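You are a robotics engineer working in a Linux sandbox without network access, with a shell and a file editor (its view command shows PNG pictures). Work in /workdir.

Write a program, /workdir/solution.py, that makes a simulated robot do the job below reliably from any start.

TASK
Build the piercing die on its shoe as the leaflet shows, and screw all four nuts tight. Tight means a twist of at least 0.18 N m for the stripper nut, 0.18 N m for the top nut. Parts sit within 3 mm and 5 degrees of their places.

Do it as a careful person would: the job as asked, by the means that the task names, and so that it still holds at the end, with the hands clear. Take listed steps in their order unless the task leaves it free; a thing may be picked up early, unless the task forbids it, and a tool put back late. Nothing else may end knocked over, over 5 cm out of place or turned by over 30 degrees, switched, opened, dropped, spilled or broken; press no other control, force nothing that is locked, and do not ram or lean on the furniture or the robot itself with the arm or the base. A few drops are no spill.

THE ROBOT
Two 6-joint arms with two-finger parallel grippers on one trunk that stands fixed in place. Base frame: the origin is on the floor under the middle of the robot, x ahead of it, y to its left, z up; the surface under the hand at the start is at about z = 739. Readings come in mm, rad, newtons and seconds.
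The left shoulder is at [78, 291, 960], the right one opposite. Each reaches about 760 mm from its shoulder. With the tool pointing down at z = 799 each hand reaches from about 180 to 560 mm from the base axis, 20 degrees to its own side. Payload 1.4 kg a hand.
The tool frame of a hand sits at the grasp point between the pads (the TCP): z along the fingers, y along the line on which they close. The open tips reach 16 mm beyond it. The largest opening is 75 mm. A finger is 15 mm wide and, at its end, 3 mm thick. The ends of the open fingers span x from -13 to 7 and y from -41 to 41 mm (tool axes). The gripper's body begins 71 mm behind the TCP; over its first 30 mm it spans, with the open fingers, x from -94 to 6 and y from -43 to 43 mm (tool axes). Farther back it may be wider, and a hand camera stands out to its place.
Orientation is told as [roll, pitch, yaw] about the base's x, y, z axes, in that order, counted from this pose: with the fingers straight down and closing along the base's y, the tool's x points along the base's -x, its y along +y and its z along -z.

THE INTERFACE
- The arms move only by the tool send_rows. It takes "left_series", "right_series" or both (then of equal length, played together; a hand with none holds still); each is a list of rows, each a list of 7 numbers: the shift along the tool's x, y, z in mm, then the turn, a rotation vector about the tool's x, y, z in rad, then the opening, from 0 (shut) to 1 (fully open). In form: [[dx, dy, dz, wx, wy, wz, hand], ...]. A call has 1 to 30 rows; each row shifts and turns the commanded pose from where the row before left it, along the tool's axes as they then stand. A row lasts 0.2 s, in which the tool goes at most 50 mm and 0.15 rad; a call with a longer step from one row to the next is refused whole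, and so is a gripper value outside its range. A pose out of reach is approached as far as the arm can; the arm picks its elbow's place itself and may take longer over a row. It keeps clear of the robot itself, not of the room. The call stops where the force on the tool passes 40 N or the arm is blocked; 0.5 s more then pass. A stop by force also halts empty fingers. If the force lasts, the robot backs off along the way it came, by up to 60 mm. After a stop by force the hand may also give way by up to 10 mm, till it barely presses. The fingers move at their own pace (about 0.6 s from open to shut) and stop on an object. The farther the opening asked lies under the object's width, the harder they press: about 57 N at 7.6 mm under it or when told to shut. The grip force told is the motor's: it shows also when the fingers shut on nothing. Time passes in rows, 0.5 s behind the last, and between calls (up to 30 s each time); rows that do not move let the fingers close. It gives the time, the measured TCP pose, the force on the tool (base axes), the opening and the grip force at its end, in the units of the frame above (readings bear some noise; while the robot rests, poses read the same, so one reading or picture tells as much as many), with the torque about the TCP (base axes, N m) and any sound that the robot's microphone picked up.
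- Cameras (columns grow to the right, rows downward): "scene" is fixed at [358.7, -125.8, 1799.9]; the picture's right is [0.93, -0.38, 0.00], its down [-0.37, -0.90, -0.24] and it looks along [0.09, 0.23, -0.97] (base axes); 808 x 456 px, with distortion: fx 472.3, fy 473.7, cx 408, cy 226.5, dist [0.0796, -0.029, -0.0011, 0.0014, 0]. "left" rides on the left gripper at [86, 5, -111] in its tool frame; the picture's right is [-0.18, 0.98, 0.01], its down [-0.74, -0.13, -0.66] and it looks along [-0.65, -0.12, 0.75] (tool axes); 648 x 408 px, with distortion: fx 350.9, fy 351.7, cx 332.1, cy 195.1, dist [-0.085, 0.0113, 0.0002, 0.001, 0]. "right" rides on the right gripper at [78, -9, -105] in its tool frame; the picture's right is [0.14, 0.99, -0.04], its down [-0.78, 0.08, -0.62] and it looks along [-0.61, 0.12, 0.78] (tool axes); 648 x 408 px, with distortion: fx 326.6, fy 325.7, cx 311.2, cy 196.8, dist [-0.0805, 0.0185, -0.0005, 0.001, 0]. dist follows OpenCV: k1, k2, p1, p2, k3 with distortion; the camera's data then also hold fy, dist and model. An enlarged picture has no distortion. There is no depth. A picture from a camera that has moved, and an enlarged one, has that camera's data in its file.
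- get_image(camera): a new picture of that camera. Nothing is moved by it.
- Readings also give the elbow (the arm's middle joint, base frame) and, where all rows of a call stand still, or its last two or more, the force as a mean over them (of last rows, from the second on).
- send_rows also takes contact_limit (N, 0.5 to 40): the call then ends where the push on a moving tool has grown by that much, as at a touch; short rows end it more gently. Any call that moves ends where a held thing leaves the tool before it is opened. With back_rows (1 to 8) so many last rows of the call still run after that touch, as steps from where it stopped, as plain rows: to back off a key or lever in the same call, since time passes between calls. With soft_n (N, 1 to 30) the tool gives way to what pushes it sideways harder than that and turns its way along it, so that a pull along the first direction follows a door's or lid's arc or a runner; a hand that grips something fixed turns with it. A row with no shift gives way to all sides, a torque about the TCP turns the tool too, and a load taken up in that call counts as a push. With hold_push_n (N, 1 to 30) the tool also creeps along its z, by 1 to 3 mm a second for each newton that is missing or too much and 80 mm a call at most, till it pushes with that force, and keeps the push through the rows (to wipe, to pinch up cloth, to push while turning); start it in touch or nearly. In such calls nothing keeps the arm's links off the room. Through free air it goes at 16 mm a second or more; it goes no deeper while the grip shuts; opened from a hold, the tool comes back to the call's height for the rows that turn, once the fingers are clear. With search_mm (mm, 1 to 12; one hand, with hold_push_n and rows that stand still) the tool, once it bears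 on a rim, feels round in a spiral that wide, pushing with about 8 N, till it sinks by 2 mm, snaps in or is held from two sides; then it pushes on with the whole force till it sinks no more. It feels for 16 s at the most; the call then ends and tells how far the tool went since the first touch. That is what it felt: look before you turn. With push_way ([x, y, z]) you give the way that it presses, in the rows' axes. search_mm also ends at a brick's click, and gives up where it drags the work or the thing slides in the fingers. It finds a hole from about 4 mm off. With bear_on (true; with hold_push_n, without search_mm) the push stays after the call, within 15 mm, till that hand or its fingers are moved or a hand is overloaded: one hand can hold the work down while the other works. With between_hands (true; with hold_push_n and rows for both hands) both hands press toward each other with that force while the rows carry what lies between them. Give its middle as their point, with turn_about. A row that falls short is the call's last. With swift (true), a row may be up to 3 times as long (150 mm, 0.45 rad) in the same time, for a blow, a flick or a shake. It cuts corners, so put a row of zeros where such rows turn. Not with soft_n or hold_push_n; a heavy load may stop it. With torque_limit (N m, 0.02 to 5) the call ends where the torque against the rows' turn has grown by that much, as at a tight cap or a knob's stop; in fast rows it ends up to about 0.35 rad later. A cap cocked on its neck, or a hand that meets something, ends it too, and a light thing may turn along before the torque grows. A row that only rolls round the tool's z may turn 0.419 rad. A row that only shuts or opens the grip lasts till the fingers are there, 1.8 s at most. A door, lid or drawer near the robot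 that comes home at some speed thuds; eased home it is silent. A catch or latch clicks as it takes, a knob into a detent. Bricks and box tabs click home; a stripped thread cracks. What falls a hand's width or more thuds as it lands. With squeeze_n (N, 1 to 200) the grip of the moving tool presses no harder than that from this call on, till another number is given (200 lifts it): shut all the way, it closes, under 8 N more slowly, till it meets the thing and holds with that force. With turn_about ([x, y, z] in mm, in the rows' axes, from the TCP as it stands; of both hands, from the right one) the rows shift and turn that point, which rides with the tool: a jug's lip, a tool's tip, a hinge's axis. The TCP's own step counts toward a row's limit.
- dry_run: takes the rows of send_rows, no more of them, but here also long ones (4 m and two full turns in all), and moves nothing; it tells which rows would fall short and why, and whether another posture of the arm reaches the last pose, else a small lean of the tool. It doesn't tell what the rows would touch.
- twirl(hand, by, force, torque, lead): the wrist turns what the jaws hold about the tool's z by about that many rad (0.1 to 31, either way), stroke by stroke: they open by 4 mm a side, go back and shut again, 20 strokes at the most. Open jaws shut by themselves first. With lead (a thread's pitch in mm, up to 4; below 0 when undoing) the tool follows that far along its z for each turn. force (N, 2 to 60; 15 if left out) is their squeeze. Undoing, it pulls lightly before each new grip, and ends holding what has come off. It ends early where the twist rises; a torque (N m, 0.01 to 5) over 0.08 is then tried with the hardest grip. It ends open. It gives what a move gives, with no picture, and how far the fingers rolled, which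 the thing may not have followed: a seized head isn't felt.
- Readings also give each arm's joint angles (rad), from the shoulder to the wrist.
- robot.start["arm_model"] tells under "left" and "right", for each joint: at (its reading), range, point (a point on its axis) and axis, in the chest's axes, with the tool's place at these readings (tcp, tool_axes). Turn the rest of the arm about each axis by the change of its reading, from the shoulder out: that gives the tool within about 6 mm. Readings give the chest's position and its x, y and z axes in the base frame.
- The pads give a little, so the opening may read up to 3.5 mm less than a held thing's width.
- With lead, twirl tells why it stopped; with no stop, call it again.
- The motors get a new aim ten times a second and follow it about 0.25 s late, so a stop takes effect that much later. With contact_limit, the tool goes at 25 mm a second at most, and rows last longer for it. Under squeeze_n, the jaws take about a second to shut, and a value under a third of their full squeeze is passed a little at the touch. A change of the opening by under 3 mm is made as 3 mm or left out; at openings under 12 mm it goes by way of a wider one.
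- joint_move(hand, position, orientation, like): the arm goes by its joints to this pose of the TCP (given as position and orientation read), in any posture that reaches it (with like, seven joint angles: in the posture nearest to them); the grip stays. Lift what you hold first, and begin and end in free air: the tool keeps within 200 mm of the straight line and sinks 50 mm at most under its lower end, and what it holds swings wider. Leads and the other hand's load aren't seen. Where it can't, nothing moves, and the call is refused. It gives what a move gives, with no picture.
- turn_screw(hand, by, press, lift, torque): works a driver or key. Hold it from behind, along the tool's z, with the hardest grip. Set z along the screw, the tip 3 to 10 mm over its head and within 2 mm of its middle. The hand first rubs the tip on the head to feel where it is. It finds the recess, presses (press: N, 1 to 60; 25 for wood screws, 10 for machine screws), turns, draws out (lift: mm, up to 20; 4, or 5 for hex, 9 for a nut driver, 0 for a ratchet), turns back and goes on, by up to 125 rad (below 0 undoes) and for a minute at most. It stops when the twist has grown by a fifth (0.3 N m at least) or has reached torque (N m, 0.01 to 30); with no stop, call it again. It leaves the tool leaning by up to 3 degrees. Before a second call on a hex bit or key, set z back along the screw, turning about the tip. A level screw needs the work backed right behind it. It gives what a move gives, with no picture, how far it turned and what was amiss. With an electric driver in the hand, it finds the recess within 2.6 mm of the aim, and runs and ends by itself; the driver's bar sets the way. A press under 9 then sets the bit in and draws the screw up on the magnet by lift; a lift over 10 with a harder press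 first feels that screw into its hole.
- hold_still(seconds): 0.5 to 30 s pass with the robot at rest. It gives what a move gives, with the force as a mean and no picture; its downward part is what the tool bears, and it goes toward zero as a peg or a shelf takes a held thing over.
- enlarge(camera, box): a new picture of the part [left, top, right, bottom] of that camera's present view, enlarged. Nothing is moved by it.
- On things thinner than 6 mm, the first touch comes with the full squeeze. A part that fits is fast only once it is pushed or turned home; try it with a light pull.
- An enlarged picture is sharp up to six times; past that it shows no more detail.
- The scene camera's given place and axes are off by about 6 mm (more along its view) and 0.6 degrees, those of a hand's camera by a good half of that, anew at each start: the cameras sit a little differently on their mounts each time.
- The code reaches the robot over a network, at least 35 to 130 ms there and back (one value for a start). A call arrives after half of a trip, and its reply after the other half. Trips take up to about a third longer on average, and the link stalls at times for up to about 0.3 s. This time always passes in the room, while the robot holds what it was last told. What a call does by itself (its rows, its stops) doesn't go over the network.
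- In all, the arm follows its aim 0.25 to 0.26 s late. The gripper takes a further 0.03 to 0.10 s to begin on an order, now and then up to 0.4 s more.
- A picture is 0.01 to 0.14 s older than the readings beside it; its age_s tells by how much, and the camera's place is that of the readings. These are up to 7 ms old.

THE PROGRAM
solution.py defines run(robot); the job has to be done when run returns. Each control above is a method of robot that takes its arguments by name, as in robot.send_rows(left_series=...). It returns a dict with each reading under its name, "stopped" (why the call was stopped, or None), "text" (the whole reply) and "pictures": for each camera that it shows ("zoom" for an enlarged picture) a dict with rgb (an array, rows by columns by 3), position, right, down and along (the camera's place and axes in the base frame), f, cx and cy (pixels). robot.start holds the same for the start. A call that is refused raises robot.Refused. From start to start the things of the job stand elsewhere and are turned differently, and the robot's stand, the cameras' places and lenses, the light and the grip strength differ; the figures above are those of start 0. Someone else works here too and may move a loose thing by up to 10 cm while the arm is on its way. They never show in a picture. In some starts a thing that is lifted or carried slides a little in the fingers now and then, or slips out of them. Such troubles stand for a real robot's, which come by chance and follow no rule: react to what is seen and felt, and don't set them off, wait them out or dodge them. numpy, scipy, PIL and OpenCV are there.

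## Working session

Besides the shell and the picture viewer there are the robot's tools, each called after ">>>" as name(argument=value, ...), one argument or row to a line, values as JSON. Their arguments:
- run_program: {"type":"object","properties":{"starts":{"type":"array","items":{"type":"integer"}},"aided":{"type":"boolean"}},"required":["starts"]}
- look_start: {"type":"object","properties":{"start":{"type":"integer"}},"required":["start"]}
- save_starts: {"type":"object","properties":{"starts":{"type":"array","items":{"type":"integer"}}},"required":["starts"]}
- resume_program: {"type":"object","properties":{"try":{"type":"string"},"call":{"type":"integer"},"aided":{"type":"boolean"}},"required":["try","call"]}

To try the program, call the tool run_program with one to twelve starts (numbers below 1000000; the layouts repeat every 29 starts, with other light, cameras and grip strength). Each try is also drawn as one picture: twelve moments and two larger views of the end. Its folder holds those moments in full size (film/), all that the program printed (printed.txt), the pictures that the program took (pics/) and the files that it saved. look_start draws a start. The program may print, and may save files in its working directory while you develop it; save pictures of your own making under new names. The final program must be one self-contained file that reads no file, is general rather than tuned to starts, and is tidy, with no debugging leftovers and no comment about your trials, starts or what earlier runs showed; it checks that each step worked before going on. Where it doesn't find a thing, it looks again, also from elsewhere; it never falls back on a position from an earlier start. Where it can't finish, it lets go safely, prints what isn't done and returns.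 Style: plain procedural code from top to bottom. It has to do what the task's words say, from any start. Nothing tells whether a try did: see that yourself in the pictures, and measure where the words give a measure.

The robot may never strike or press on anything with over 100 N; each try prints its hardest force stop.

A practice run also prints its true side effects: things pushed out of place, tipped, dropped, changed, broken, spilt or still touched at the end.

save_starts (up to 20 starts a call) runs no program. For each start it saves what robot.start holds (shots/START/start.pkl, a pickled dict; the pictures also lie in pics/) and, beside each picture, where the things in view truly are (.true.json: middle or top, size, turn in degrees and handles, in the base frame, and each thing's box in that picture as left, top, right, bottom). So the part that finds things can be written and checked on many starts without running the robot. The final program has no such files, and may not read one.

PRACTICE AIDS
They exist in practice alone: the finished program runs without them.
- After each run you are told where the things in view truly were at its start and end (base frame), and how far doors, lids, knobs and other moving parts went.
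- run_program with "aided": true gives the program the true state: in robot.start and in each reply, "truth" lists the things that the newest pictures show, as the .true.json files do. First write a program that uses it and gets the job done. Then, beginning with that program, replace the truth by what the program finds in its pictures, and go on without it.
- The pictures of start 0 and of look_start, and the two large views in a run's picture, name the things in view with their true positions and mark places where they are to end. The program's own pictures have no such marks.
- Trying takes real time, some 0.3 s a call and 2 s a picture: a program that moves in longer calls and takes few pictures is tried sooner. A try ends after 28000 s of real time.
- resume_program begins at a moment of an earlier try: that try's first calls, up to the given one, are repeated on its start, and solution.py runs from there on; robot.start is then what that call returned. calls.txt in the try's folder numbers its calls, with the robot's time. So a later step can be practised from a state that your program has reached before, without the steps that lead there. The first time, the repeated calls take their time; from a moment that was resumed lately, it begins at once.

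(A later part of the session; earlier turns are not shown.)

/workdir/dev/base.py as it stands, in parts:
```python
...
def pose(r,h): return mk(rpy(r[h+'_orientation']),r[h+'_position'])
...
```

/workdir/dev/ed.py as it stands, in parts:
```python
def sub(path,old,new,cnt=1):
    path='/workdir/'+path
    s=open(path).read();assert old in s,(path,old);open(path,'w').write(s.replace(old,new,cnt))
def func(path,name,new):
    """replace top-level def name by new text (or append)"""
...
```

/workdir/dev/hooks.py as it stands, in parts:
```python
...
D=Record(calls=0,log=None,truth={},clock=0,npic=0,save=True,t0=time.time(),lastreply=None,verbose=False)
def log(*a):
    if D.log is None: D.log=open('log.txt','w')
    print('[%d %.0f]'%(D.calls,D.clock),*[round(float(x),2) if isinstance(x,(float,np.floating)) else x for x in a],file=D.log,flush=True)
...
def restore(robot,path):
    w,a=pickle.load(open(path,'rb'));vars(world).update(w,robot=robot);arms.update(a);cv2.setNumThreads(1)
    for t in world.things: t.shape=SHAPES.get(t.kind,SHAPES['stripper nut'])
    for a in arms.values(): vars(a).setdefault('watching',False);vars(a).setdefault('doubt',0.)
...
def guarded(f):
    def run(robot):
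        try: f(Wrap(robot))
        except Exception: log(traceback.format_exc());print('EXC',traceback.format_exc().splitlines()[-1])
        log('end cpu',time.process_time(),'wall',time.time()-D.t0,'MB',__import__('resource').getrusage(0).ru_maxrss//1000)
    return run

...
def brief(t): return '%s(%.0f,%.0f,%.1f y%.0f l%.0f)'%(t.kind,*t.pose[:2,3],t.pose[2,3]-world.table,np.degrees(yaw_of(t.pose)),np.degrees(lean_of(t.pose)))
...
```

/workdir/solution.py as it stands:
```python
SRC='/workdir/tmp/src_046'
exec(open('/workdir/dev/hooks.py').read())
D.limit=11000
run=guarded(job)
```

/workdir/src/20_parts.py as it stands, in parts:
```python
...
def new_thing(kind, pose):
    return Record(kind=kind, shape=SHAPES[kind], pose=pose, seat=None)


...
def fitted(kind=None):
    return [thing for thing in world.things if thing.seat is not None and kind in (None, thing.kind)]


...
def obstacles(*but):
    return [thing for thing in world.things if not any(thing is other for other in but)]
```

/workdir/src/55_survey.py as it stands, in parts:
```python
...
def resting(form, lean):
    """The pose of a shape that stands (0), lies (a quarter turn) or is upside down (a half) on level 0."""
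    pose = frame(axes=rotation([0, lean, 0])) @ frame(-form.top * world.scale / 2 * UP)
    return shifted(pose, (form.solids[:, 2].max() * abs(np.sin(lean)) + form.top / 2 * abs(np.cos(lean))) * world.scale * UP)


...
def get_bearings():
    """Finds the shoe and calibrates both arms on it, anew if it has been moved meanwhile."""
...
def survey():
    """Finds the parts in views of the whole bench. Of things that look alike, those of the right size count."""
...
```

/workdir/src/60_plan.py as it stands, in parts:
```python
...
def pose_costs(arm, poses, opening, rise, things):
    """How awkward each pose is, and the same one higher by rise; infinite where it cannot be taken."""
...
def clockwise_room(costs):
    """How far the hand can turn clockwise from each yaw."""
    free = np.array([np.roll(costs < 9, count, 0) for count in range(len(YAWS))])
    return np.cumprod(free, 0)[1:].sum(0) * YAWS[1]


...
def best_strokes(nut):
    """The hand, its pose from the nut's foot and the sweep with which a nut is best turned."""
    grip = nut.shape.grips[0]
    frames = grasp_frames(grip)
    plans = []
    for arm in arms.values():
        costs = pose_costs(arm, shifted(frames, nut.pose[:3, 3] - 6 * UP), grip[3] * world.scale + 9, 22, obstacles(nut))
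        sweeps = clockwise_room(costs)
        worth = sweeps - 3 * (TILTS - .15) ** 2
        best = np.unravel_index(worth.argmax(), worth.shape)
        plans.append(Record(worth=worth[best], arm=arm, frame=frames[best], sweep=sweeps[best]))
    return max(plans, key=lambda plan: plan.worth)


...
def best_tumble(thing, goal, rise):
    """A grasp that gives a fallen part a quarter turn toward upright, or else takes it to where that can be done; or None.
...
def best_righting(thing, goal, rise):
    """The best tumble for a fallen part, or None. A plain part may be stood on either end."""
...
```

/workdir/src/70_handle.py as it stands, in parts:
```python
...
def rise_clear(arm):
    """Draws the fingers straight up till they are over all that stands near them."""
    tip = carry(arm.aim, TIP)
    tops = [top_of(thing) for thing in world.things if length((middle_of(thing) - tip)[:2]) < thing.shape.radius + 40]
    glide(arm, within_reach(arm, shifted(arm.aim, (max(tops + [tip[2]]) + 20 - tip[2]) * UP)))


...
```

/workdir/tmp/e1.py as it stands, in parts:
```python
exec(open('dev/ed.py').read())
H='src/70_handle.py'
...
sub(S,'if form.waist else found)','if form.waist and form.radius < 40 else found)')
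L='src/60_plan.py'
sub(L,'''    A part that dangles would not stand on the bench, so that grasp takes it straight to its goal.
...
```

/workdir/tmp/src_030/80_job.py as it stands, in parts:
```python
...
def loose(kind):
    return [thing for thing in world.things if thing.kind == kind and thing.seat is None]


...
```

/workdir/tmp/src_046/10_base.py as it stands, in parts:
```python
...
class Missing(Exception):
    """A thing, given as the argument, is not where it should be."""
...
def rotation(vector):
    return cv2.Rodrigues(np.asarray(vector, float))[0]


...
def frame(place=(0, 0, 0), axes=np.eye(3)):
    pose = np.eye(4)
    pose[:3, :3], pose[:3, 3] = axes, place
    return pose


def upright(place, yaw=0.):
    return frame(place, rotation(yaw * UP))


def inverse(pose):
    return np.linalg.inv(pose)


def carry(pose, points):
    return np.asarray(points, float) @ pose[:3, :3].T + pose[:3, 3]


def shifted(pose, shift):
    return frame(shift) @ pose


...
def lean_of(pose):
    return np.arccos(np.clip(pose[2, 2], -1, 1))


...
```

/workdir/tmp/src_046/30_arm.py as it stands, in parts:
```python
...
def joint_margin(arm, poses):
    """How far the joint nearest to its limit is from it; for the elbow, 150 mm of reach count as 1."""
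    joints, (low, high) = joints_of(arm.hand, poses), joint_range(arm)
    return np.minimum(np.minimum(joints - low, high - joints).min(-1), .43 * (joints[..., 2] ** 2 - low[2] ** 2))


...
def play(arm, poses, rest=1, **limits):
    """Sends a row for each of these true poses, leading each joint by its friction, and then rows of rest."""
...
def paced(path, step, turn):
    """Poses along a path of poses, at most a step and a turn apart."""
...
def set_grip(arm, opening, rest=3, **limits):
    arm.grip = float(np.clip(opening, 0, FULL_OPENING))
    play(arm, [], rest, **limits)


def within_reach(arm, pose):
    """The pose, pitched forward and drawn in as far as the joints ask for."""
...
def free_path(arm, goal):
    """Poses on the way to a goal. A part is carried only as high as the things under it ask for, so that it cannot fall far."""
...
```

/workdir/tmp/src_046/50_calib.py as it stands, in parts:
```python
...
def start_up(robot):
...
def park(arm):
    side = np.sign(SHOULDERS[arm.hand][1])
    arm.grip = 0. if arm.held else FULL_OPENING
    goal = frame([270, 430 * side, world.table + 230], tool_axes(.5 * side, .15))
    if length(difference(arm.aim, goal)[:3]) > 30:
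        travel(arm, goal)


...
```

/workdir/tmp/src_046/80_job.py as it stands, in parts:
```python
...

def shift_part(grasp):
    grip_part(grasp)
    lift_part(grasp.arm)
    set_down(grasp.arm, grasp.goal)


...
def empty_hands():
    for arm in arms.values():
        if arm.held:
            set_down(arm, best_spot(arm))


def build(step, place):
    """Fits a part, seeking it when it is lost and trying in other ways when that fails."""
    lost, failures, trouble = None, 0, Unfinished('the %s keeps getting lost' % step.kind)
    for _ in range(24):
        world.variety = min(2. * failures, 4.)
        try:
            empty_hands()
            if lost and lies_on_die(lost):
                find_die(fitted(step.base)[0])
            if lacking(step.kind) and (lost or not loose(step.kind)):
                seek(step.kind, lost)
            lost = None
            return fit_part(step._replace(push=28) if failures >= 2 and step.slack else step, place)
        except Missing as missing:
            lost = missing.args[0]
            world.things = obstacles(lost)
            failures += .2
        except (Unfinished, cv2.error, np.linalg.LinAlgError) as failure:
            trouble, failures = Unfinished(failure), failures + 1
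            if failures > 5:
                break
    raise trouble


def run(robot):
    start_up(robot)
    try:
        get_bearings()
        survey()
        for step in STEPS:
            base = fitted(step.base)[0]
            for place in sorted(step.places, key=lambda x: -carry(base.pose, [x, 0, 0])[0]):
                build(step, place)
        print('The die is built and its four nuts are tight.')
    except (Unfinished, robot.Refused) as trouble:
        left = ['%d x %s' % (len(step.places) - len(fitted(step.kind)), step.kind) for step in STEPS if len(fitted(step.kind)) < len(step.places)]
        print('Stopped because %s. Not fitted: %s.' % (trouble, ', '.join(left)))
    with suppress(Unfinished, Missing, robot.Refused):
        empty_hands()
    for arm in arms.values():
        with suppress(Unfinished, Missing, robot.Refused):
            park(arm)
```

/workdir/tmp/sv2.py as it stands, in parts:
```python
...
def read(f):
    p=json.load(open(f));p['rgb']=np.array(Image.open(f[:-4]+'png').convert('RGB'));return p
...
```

View /workdir/tmp/a.png

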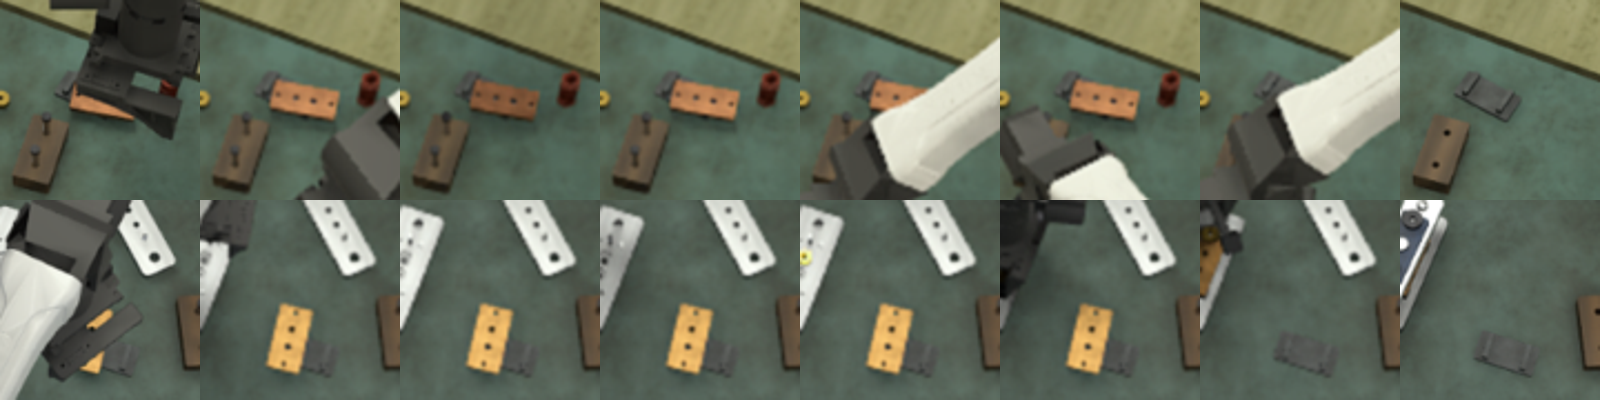

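```bash
cd /workdir && dev/W 046_start52 330 380 140 'two |cross |  fit ' | head -40; dev/W 046_start76 915 950 140| head -30
```

```text
[330 483] gripped 41.6 of 42.04 stripper plate(389,-162,15.9 y39 l0)
[333 487] travel right (394,-66,815 y32 t0) miss [ 0.7 -0.4 -1.3 0. -0.3 0. ]
[339 491] miss [ -4.4 -3.1 -21.5 0.3 0.1 -0.3] axis [ -2.7 -1.7 -24.8] push 0.0 ERR [ 7.3 4.3 -0.2] tilt 1
[342 493] miss [ -3.5 -2.9 -14.7 0.2 -0.3 -0.3] axis [ -1.7 -1.5 -18. ] push 8.26 ERR [10.4 6.1 0. ] tilt 0
[346 497] miss [ -2.4 -1.9 -13.5 1. -1.8 -0.2] axis [ -0.6 -0.5 -16.8] push 11.24 ERR [11.4 7.2 -0.2] tilt 2
[350 502] miss [ -4. -1.8 -12.6 2.5 -4.9 0.2] axis [ -2.2 -0.3 -15.9] push 12.88 ERR [16.1 9.2 -0.1] tilt 6
[353 504] miss [ -6.6 -2.8 -13.6 2.6 -4.5 -0.1] axis [ -4.8 -1.3 -16.9] push 9.55 ERR [17.7 11.2 1. ] tilt 5
[356 507] miss [ -7. -4.6 -14.6 1.9 -3.2 0.1] axis [ -5.1 -3.1 -17.8] push 13.06 ERR [24. 15.1 1. ] tilt 4
[359 510] miss [ -5.6 -1.9 -15.3 1.6 -2.1 -0.1] axis [ -3.6 -0.4 -18.5] push 10.88 ERR [28.3 17.6 1.6] tilt 3
[362 513] miss [-26.4 -17.8 -14.6 0.7 -1.5 -0. ] axis [-24.4 -16.3 -17.7] push 13.54 
[362 513] WORK False 26
[365 517] travel right (341,-98,812 y32 t7) miss [-1.6 1.6 1. -0.1 0.5 0.1]
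[366 517] FIND_DIE shoe
[367 523] travel right (309,-90,935 y70 t5) miss [ 0.2 0.9 -1.4 0.3 -0.1 -0.2]
[368 523] match_die False shoe(309,-47,-0.6 y32 l0) 255 cpu 0.56
[369 526] travel right (388,-81,935 y20 t10) miss [-1.4 -1. 0.2 -0.3 -0.1 0. ]
[370 526] match_die True shoe(364,-17,-0.6 y32 l0) 256 cpu 0.58
[371 529] travel right (396,-68,812 y32 t7) miss [ 1.9 -0.7 -0.2 -0.2 -0.1 -0.4]
[374 532] LOOKOUT (263,161,931 y-60 t43) worker (358,-16,811 y33 t7) cpu 0.07
[375 536] travel left (263,161,931 y-60 t43) miss [-2.3 1.6 -2.6 0.3 0.5 0.3]
[379 538] miss [ -0.2 -1.4 -22.9 0.1 0.7 -0.2] axis [ -0.2 -1.4 -22.9] push 0.0 ERR [ 0.1 -0.6 0.3] tilt 1

[915 1512] miss [ 1.7 -0.2 -54.2 0.7 0.6 -0.6] axis [ 1.7 -0.2 -54.2] push 0.0 ERR [-0.8 -0. -0.1] tilt 1
[919 1514] miss [ -1.7 -1.9 -54.1 -0.1 0.9 -0.9] axis [ -1.7 -1.9 -54.1] push 1.18 ERR [-0.7 0.3 -0.1] tilt 1
[923 1517] miss [ 0.2 0.2 -50.1 0.2 0.3 -1.1] axis [ 0.2 0.2 -50.1] push 1.57 ERR [-0.1 0.3 -0.1] tilt 1
[928 1528] bear 5 8 9.19 over floor 1.61
[931 1528] miss [-0.1 -1. -2.7 -0.8 0.1 -1.3] axis [-0.1 -1. -2.7] push 9.19 ERR [ 0. -0. -1.6] tilt 0
[931 1528] WORK True 20
[931 1528] inserted
[937 1539] bear 2 8 14.84 over floor 5.05
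[938 1540] pressed 5
[940 1546] travel left (270,430,963 y29 t9) miss [-1.2 -0.9 -0.5 -0.4 -0. -0.5]
[941 1549] travel right (454,-6,884 y100 t25) miss [ 1.5 -0.3 0. -0.4 -0.4 -0.1]
[944 1549] height 6.12 763 ERR [-0.1 0.2 0.4] tilt 1
[946 1549] height 5.88 764 ERR [-0.1 0.3 0.1] tilt 1
[946 1549] RAISE inspect Unfinished the headed punch does not go home at inspect 427
[946 1549] FIT headed punch 12
[946 1549] GRIP headed punch(452,-5,42.3 y-21 l1) right cost 4.23 take (453,-7,845 y-71 t6) give (451,-4,842 y149 t5)
[947 1556] travel right (453,-7,882 y-71 t6) miss [ 0.1 0.4 0.6 0.2 0. -0. ]
[949 1558] steer 1 [ 0.5 0.4 1.5 0.3 -0.3 -0.2]
```

```bash
cd /workdir; ls shots | tr '\n' ' '; cat dev/build.py
```

```text
0 1 10 1000 11 12 13 14 15 16 17 18 19 2 29 3 30 38 4 5 58 6 7 8 9 import glob,re
parts=[open(f).read().strip('\n') for f in sorted(glob.glob('/workdir/src/*.py'))]
open('/workdir/solution.py','w').write('\n\n\n'.join(parts)+'\n')
print(len(open('/workdir/solution.py').read().splitlines()),'lines')
```

```bash
cd /workdir && cat > tmp/lf.py <<'E'
import cv2,glob,numpy as np,re
F={}
for f in sorted(glob.glob('runs/*/film/00_*.png')): F[int(re.findall(r'start(\d+)',f)[0])]=f
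sift=cv2.SIFT_create()
def ld(f): return cv2.resize(cv2.imread(f),None,fx=3,fy=3,interpolation=cv2.INTER_CUBIC)
ref=ld(F[24]);q=np.float32([[48,125],[135,25],[175,85],[110,181]])*[1.6*3,4/3*3]
H=cv2.getPerspectiveTransform(np.float32(q),np.float32([[0,0],[480,0],[480,340],[0,340]]));R=cv2.warpPerspective(ref,H,(480,340))
k0,d0=sift.detectAndCompute(R,None);out=[]
for n,f in sorted(F.items()):
    im=ld(f);k,d=sift.detectAndCompute(im,None)
    m=[a for a,b in cv2.BFMatcher().knnMatch(d0,d,k=2) if a.distance<.85*b.distance]
    if len(m)<8: continue
    H,ok=cv2.findHomography(np.float32([k[a.trainIdx].pt for a in m]),np.float32([k0[a.queryIdx].pt for a in m]),cv2.RANSAC,5)
    if ok.sum()<12: continue
    w=cv2.resize(cv2.warpPerspective(im,H,(480,340)),(200,140),interpolation=cv2.INTER_AREA);w=np.clip(w*(200/np.median(w,(0,1))),0,255).astype(np.uint8);cv2.putText(w,str(n),(160,14),0,.5,(0,0,255),1);out.append(w)
print(len(F),len(out))
while len(out)%8: out.append(out[0]*0)
cv2.imwrite('tmp/a.png',np.vstack([np.hstack(out[i:i+8]) for i in range(0,len(out),8)]))
E
python3 tmp/lf.py
```

```text
64 64
```

View /workdir/tmp/a.png

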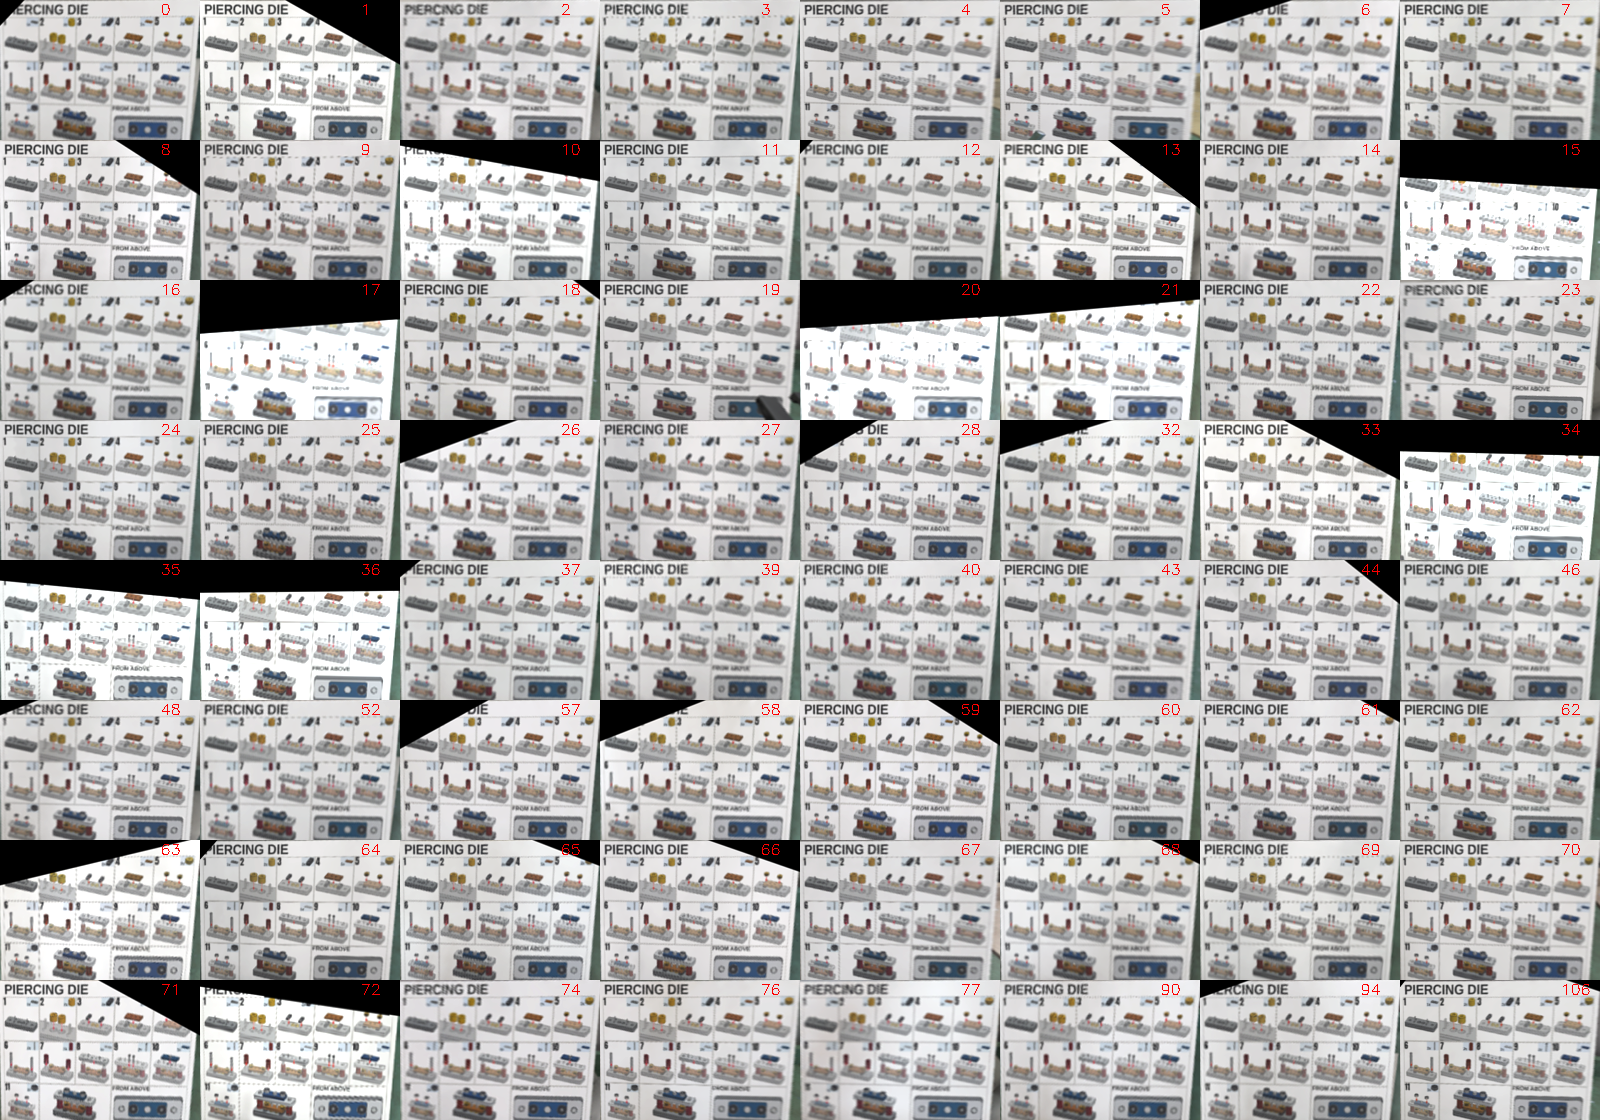

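```bash
cd /workdir && cat > tmp/e2.py <<'E'
exec(open('dev/ed.py').read())
L='src/60_plan.py'
sub(L,'''        costs = pose_costs(arm, shifted(frames, nut.pose[:3, 3] - 6 * UP), grip[3] * world.scale + 9, 22, obstacles(nut))
        sweeps = clockwise_room(costs)
''','''        poses = shifted(frames, nut.pose[:3, 3] - 6 * UP)
        costs = pose_costs(arm, poses, grip[3] * world.scale + 9, 22, obstacles(nut))
        sweeps = clockwise_room(costs + 9 * (joint_margin(arm, shifted(poses, 22 * UP)) < .05))
''')
J='src/80_job.py'
func(J,'run','''
def run(robot):
    start_up(robot)
    try:
        get_bearings()
        survey()
        for step in STEPS:
            base = fitted(step.base)[0]
            for place in sorted(step.places, key=lambda x: -carry(base.pose, [x, 0, 0])[0]):
                build(step, place)
        print('The die is built and its four nuts are tight.')
    except MISHAPS + (robot.Refused,) as trouble:
        left = ['%d x %s' % (len(step.places) - len(fitted(step.kind)), step.kind) for step in STEPS if len(fitted(step.kind)) < len(step.places)]
        print('Stopped because %s. Not fitted: %s.' % (trouble, ', '.join(left)))
    with suppress(Missing, robot.Refused, *MISHAPS):
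        empty_hands()
    for arm in arms.values():
        with suppress(Missing, robot.Refused, *MISHAPS):
            park(arm)
''')
sub(J,'except (Unfinished, cv2.error, np.linalg.LinAlgError) as failure:','except MISHAPS as failure:')
sub(J,'''def shift_part(grasp):''','''# A step fails, or a picture shows too little to reckon with.
MISHAPS = (Unfinished, cv2.error, np.linalg.LinAlgError, ValueError, IndexError)


def shift_part(grasp):''')
E
python3 tmp/e2.py; python3 dev/lint.py | grep -E "undefined|unused gl"
cat > tmp/ud3.py <<'E'
exec(open('/workdir/tmp/rp.py').read())
k='backing plate'
restore(None,'/workdir/runs/046_start58/state_15.pkl')
world.things=obstacles(*loose(k));world.variety=0
th=new_thing(k,upright([476,320,world.table],np.radians(72))@resting(SHAPES[k],np.pi));world.things.append(th)
g=best_righting(th,world.shoe.pose,30);print(g.goal, g.goal@g.frame)
for d in sorted(glob.glob('/workdir/runs/04[56]*/state_17.pkl')):
    restore(None,d);world.variety=0;o=[]
    for n in fitted('top nut'):
        for s in (1,-1):
            n.pose=fitted('punch plate')[0].pose@frame([36*s*world.scale,0,33*world.scale]);p=best_strokes(n);o.append('%s %.1f t%.0f'%(p.arm.hand[0],p.sweep,np.degrees(np.pi-lean_of(p.frame))))
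    print(d.split('/')[3][-7:],o,end='; ')
E
python3 tmp/ud3.py
```

```text
unused globals {'_', 'run'}
[[ -0.09  -0.87   0.49 415.34]
 [  0.15  -0.5   -0.85  -6.57]
 [  0.98   0.     0.17 786.93]
 [  0.     0.     0.     1.  ]] [[ -0.25   0.87   0.43 412.63]
 [  0.43   0.5   -0.75  -1.87]
 [ -0.87   0.    -0.5  794.2 ]
 [  0.     0.     0.     1.  ]]
start20 ['l 4.0 t5', 'l 4.0 t5']; start24 ['r 4.0 t5', 'r 4.0 t5']; start52 ['l 3.8 t10', 'r 4.0 t5']; start57 ['l 4.0 t0', 'l 4.0 t5']; start59 ['r 2.6 t20', 'l 3.5 t10']; start60 ['r 2.6 t30', 'r 3.8 t10']; start67 ['r 3.8 t10', 'r 4.0 t5']; start70 ['r 4.2 t5', 'l 4.0 t5']; start71 ['l 3.8 t10', 'r 3.8 t10']; start74 ['l 2.8 t20', 'l 4.0 t5']; start76 ['l 3.7 t10', 'r 3.8 t10']; 
```

```bash
cd /workdir && for f in runs/04[0-6]*/log.txt runs/03*/log.txt; do grep -B400 "left the tool" $f | grep -E "gripped|travel|left the tool|  miss" | grep -B1 "left the tool" | sed 's/  */ /g' | cut -c1-75 | tr '\n' '|' ; [ -n "$(grep -l 'left the tool' $f)" ] && echo " $f"; done 2>/dev/null | cut -c1-260 | head -30
```

```text
[1148 1524] travel left (504,66,880 y50 t20) miss [ 2.5 -4. -0.1 -0.8 -0.2 |[1258 1690] ! send_rows stopped in row 17 (left hand): the held thing left | runs/041_start32/log.txt
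[1156 1657] travel left (473,151,891 y90 t0) miss [-0.5 -1.2 -0.8 -0. 0.1 -|[1241 1817] ! send_rows stopped in row 19 (left hand): the held thing left | runs/041_start34/log.txt
[944 1372] RAISE travel Unfinished the right arm is held up on its way at t|[945 1376] ! send_rows stopped in row 14 (right hand): the held thing left | runs/041_start46/log.txt
[255 403] gripped 22.7 of 23.7 die spring(318,50,17.4 y59 l90)|[258 409] ! send_rows stopped in row 16 (left hand): the held thing left th| runs/042_start72/log.txt
[319 602] gripped 22.2 of 23.18 die spring(235,348,-1.6 y0 l0)|[322 606] ! send_rows stopped in row 7 (left hand): the held thing left the| runs/042_start77/log.txt
[1394 1891] travel right (359,-27,881 y160 t5) miss [-0.1 -1.3 -0.2 0.3 -0.|[1454 1998] ! send_rows stopped in row 14 (right hand): the held thing left| runs/043_start24/log.txt
[300 464] gripped 46.4 of 46.72 stripper plate(427,174,12.0 y76 l0)|[303 468] ! send_rows stopped in row 4 (left hand): the held thing left the| runs/043_start26/log.txt
[1027 1513] gripped 17.1 of 18.01 backing plate(513,327,-0.1 y68 l0)|[1030 1516] ! send_rows stopped in row 6 (left hand): the held thing left t| runs/046_start58/log.txt
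[449 750] gripped 24.7 of 25.36 stripper nut(437,-241,-4.6 y0 l0)|[452 754] ! send_rows stopped in row 7 (right hand): the held thing left th|--|[1000 1597] gripped 26.7 of 27.51 top nut(363,-412,-3.1 y-0 l0)|[1003 1603] ! send_rows stopped in row 16 (right ha
[1105 1764] gripped 26.9 of 27.67 top nut(337,211,-0.7 y-0 l0)|[1108 1769] ! send_rows stopped in row 6 (left hand): the held thing left t| runs/046_start71/log.txt
[227 403] gripped 43.2 of 43.8 strip guide(319,-104,2.1 y125 l0)|[230 407] ! send_rows stopped in row 7 (left hand): the held thing left the| runs/046_start74/log.txt
[273 442] gripped 44.9 of 45.51 strip guide(425,-365,-2.7 y158 l0)|[276 447] ! send_rows stopped in row 7 (right hand): the held thing left th| runs/046_start76/log.txt
[95 119] travel miss [-3.1 -1.2 -0.6 0.1 0.2 -0. ]|[104 128] ! send_rows stopped in row 9 (left hand): the held thing left the|--|[220 260] travel miss [ 4.9 0.7 0.2 -0.2 -0.2 -0.7]|[229 269] ! send_rows stopped in row 7 (left hand): the held thing left the| r
[95 118] travel miss [ 0.7 -1.3 0.9 -0.3 0.1 -0.1]|[104 128] ! send_rows stopped in row 10 (left hand): the held thing left th| runs/030_start3/log.txt
[1281 1506] miss [ 0.1 0.3 -0. 0.9 -0.1 -0.3] axis [ 0. 0. -0.2] push 11.96|[1285 1513] ! send_rows stopped in row 9 (left hand): the held thing left t| runs/032_start1/log.txt
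[837 862] miss [-0.1 -0.8 -0.2 -0.7 0.4 -0. ] axis [-0.2 -0. -0.8] push 9.7|[841 869] ! send_rows stopped in row 6 (right hand): the held thing left th| runs/032_start12/log.txt
[224 285] miss [ -6.1 -11.1 0.2 -1. -0.3 -1.3] axis [-5.9 -7.1 -0.2] push 1|[228 292] ! send_rows stopped in row 7 (right hand): the held thing left th|--|[319 403] miss [-0.3 0.9 0.6 -0.9 -0.1 -0.2] axis [-0.5 0.1 -0.2] push 12.4|[323 411] ! send_rows stopped
[248 331] miss [ 0.9 1.9 -4.1 0.3 -0.1 -0.1] axis [ 0.1 0. -2.2] push 21.39|[253 339] ! send_rows stopped in row 2 (right hand): the held thing left th| runs/033_start1/log.txt
[114 174] gripped 19.0 of 20.01 die button(347,117,-0.3 y-0 l0)|[117 178] ! send_rows stopped in row 6 (right hand): the held thing left th| runs/033_start17/log.txt
[610 831] gripped 21.4 of 22.36 stripper nut(367,-96,1.3 y0 l0)|[613 833] ! send_rows stopped in row 1 (left hand): the held thing left the| runs/033_start5/log.txt
[10 172] gripped 19.0 of 20.01 die button(346,118,-0.5 y-0 l0)|[13 176] ! send_rows stopped in row 6 (right hand): the held thing left the| runs/034_start17/log.txt
[428 614] travel right (519,-143,893 y20 t20) miss [-1.8 -0.6 -0.5 -0.1 0. |[431 621] ! send_rows stopped in row 1 (right hand): the held thing left th|--|[460 684] gripped 22.1 of 22.87 die spring(715,-316,9.9 y-144 l90)|[463 688] ! send_rows stopped in row 4
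[184 302] gripped 46.2 of 46.87 strip guide(409,163,-1.4 y26 l0)|[187 307] ! send_rows stopped in row 9 (left hand): the held thing left the| runs/036_start2/log.txt
[126 219] gripped 43.2 of 43.95 strip guide(320,-104,2.6 y125 l0)|[129 223] ! send_rows stopped in row 8 (left hand): the held thing left the|--|[403 557] gripped 49.2 of 49.94 punch plate(320,99,1.5 y-1 l0)|[406 562] ! send_rows stopped in row 12 (left hand):
[162 282] gripped 45.3 of 45.66 strip guide(363,59,-1.2 y130 l0)|[165 286] ! send_rows stopped in row 7 (right hand): the held thing left th| runs/038_start3/log.txt
```

```bash
cd /workdir && cat > dev/slip.py <<'E'
# practice harness: lets parts go on purpose while they are carried, to try the recovery
import re
D.armed=False;D.count=0
_grip=grip_part
def grip_part(g):
    _grip(g);D.count+=1;D.armed=D.count in D.slips and not D.busy
_travel2=travel
def travel(arm,goal):
    if arm.held and D.armed:
        D.armed=False
        P=paced(free_path(arm,within_reach(arm,goal)),20,.13);n=D.rng.integers(2,len(P)) if len(P)>2 else 1
        play(arm,P[:n],0);th,arm.held=arm.held,None
        log('INJECT slip',brief(th),'row',n,'of',len(P))
        arm.grip=min(75,arm.width+3);play(arm,P[n:n+2],2);set_grip(arm,0)
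        if arm.opening>3: set_grip(arm,75);log('   still held');rise_clear(arm)
        raise Missing(th)
    return _travel2(arm,goal)
def flip():
    th=loose('backing plate')[0]
    F=frame([0,0,10*world.scale+3.5])@frame(axes=rotation([0,np.pi,0]))
    for _ in range(3):
        true=th.pose;th.pose=true@F
        g=best_tumble(th,world.shoe.pose,30);th.pose=true
        if not g: log('NOFLIP');return
        g.frame=F@g.frame;g.goal=g.goal@inverse(F)
        shift_part(g)
        if lean_of(g.goal)>1: log('INJECT flip');raise Missing(th)
_place=place_part
def place_part(step,*a):
    if step.kind=='backing plate' and D.flip:
        D.flip=False;D.busy=True
        try: flip()
        finally: D.busy=False
    return _place(step,*a)
def test(robot):
    seed=int(abs(robot.start['left_position'][0]*10+robot.start['right_position'][1]*1000))
    D.rng=np.random.default_rng(seed);D.busy=False
    D.slips=set(D.rng.choice(np.arange(1,21),D.nslip,replace=False).tolist());D.flip=D.rng.random()<D.pflip
    log('PLAN',D.slips,D.flip)
    start_up(robot);get_bearings();survey();skip=[]
    for step in STEPS:
        base=fitted(step.base)[0]
        for place in sorted(step.places,key=lambda x:-carry(base.pose,[x,0,0])[0]):
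            if step.kind in skip: continue
            try: build(step,place)
            except Unfinished as e:
                log('GAVEUP',e);print('GAVEUP',e)
                if step.kind in('guide pillar','die spring','punch plate','backing plate'): return
                if step.kind in('strip guide','stripper plate'): skip+=['stripper plate','stripper nut']
    empty_hands()
    for arm in arms.values(): park(arm)
    print('END')
E
cp -r src tmp/src_047; cat > solution.py <<'E'
SRC='/workdir/tmp/src_047'
exec(open('/workdir/dev/hooks.py').read())
exec(open('/workdir/dev/slip.py').read())
D.limit=10000;D.nslip=3;D.pflip=.45
run=guarded(test)
E
python3 -c "exec(open('solution.py').read())"; df -h /workdir | tail -1; du -sh runs
```

```text
/dev/vda        252G   17G   65G  21% /
15G	runs
```

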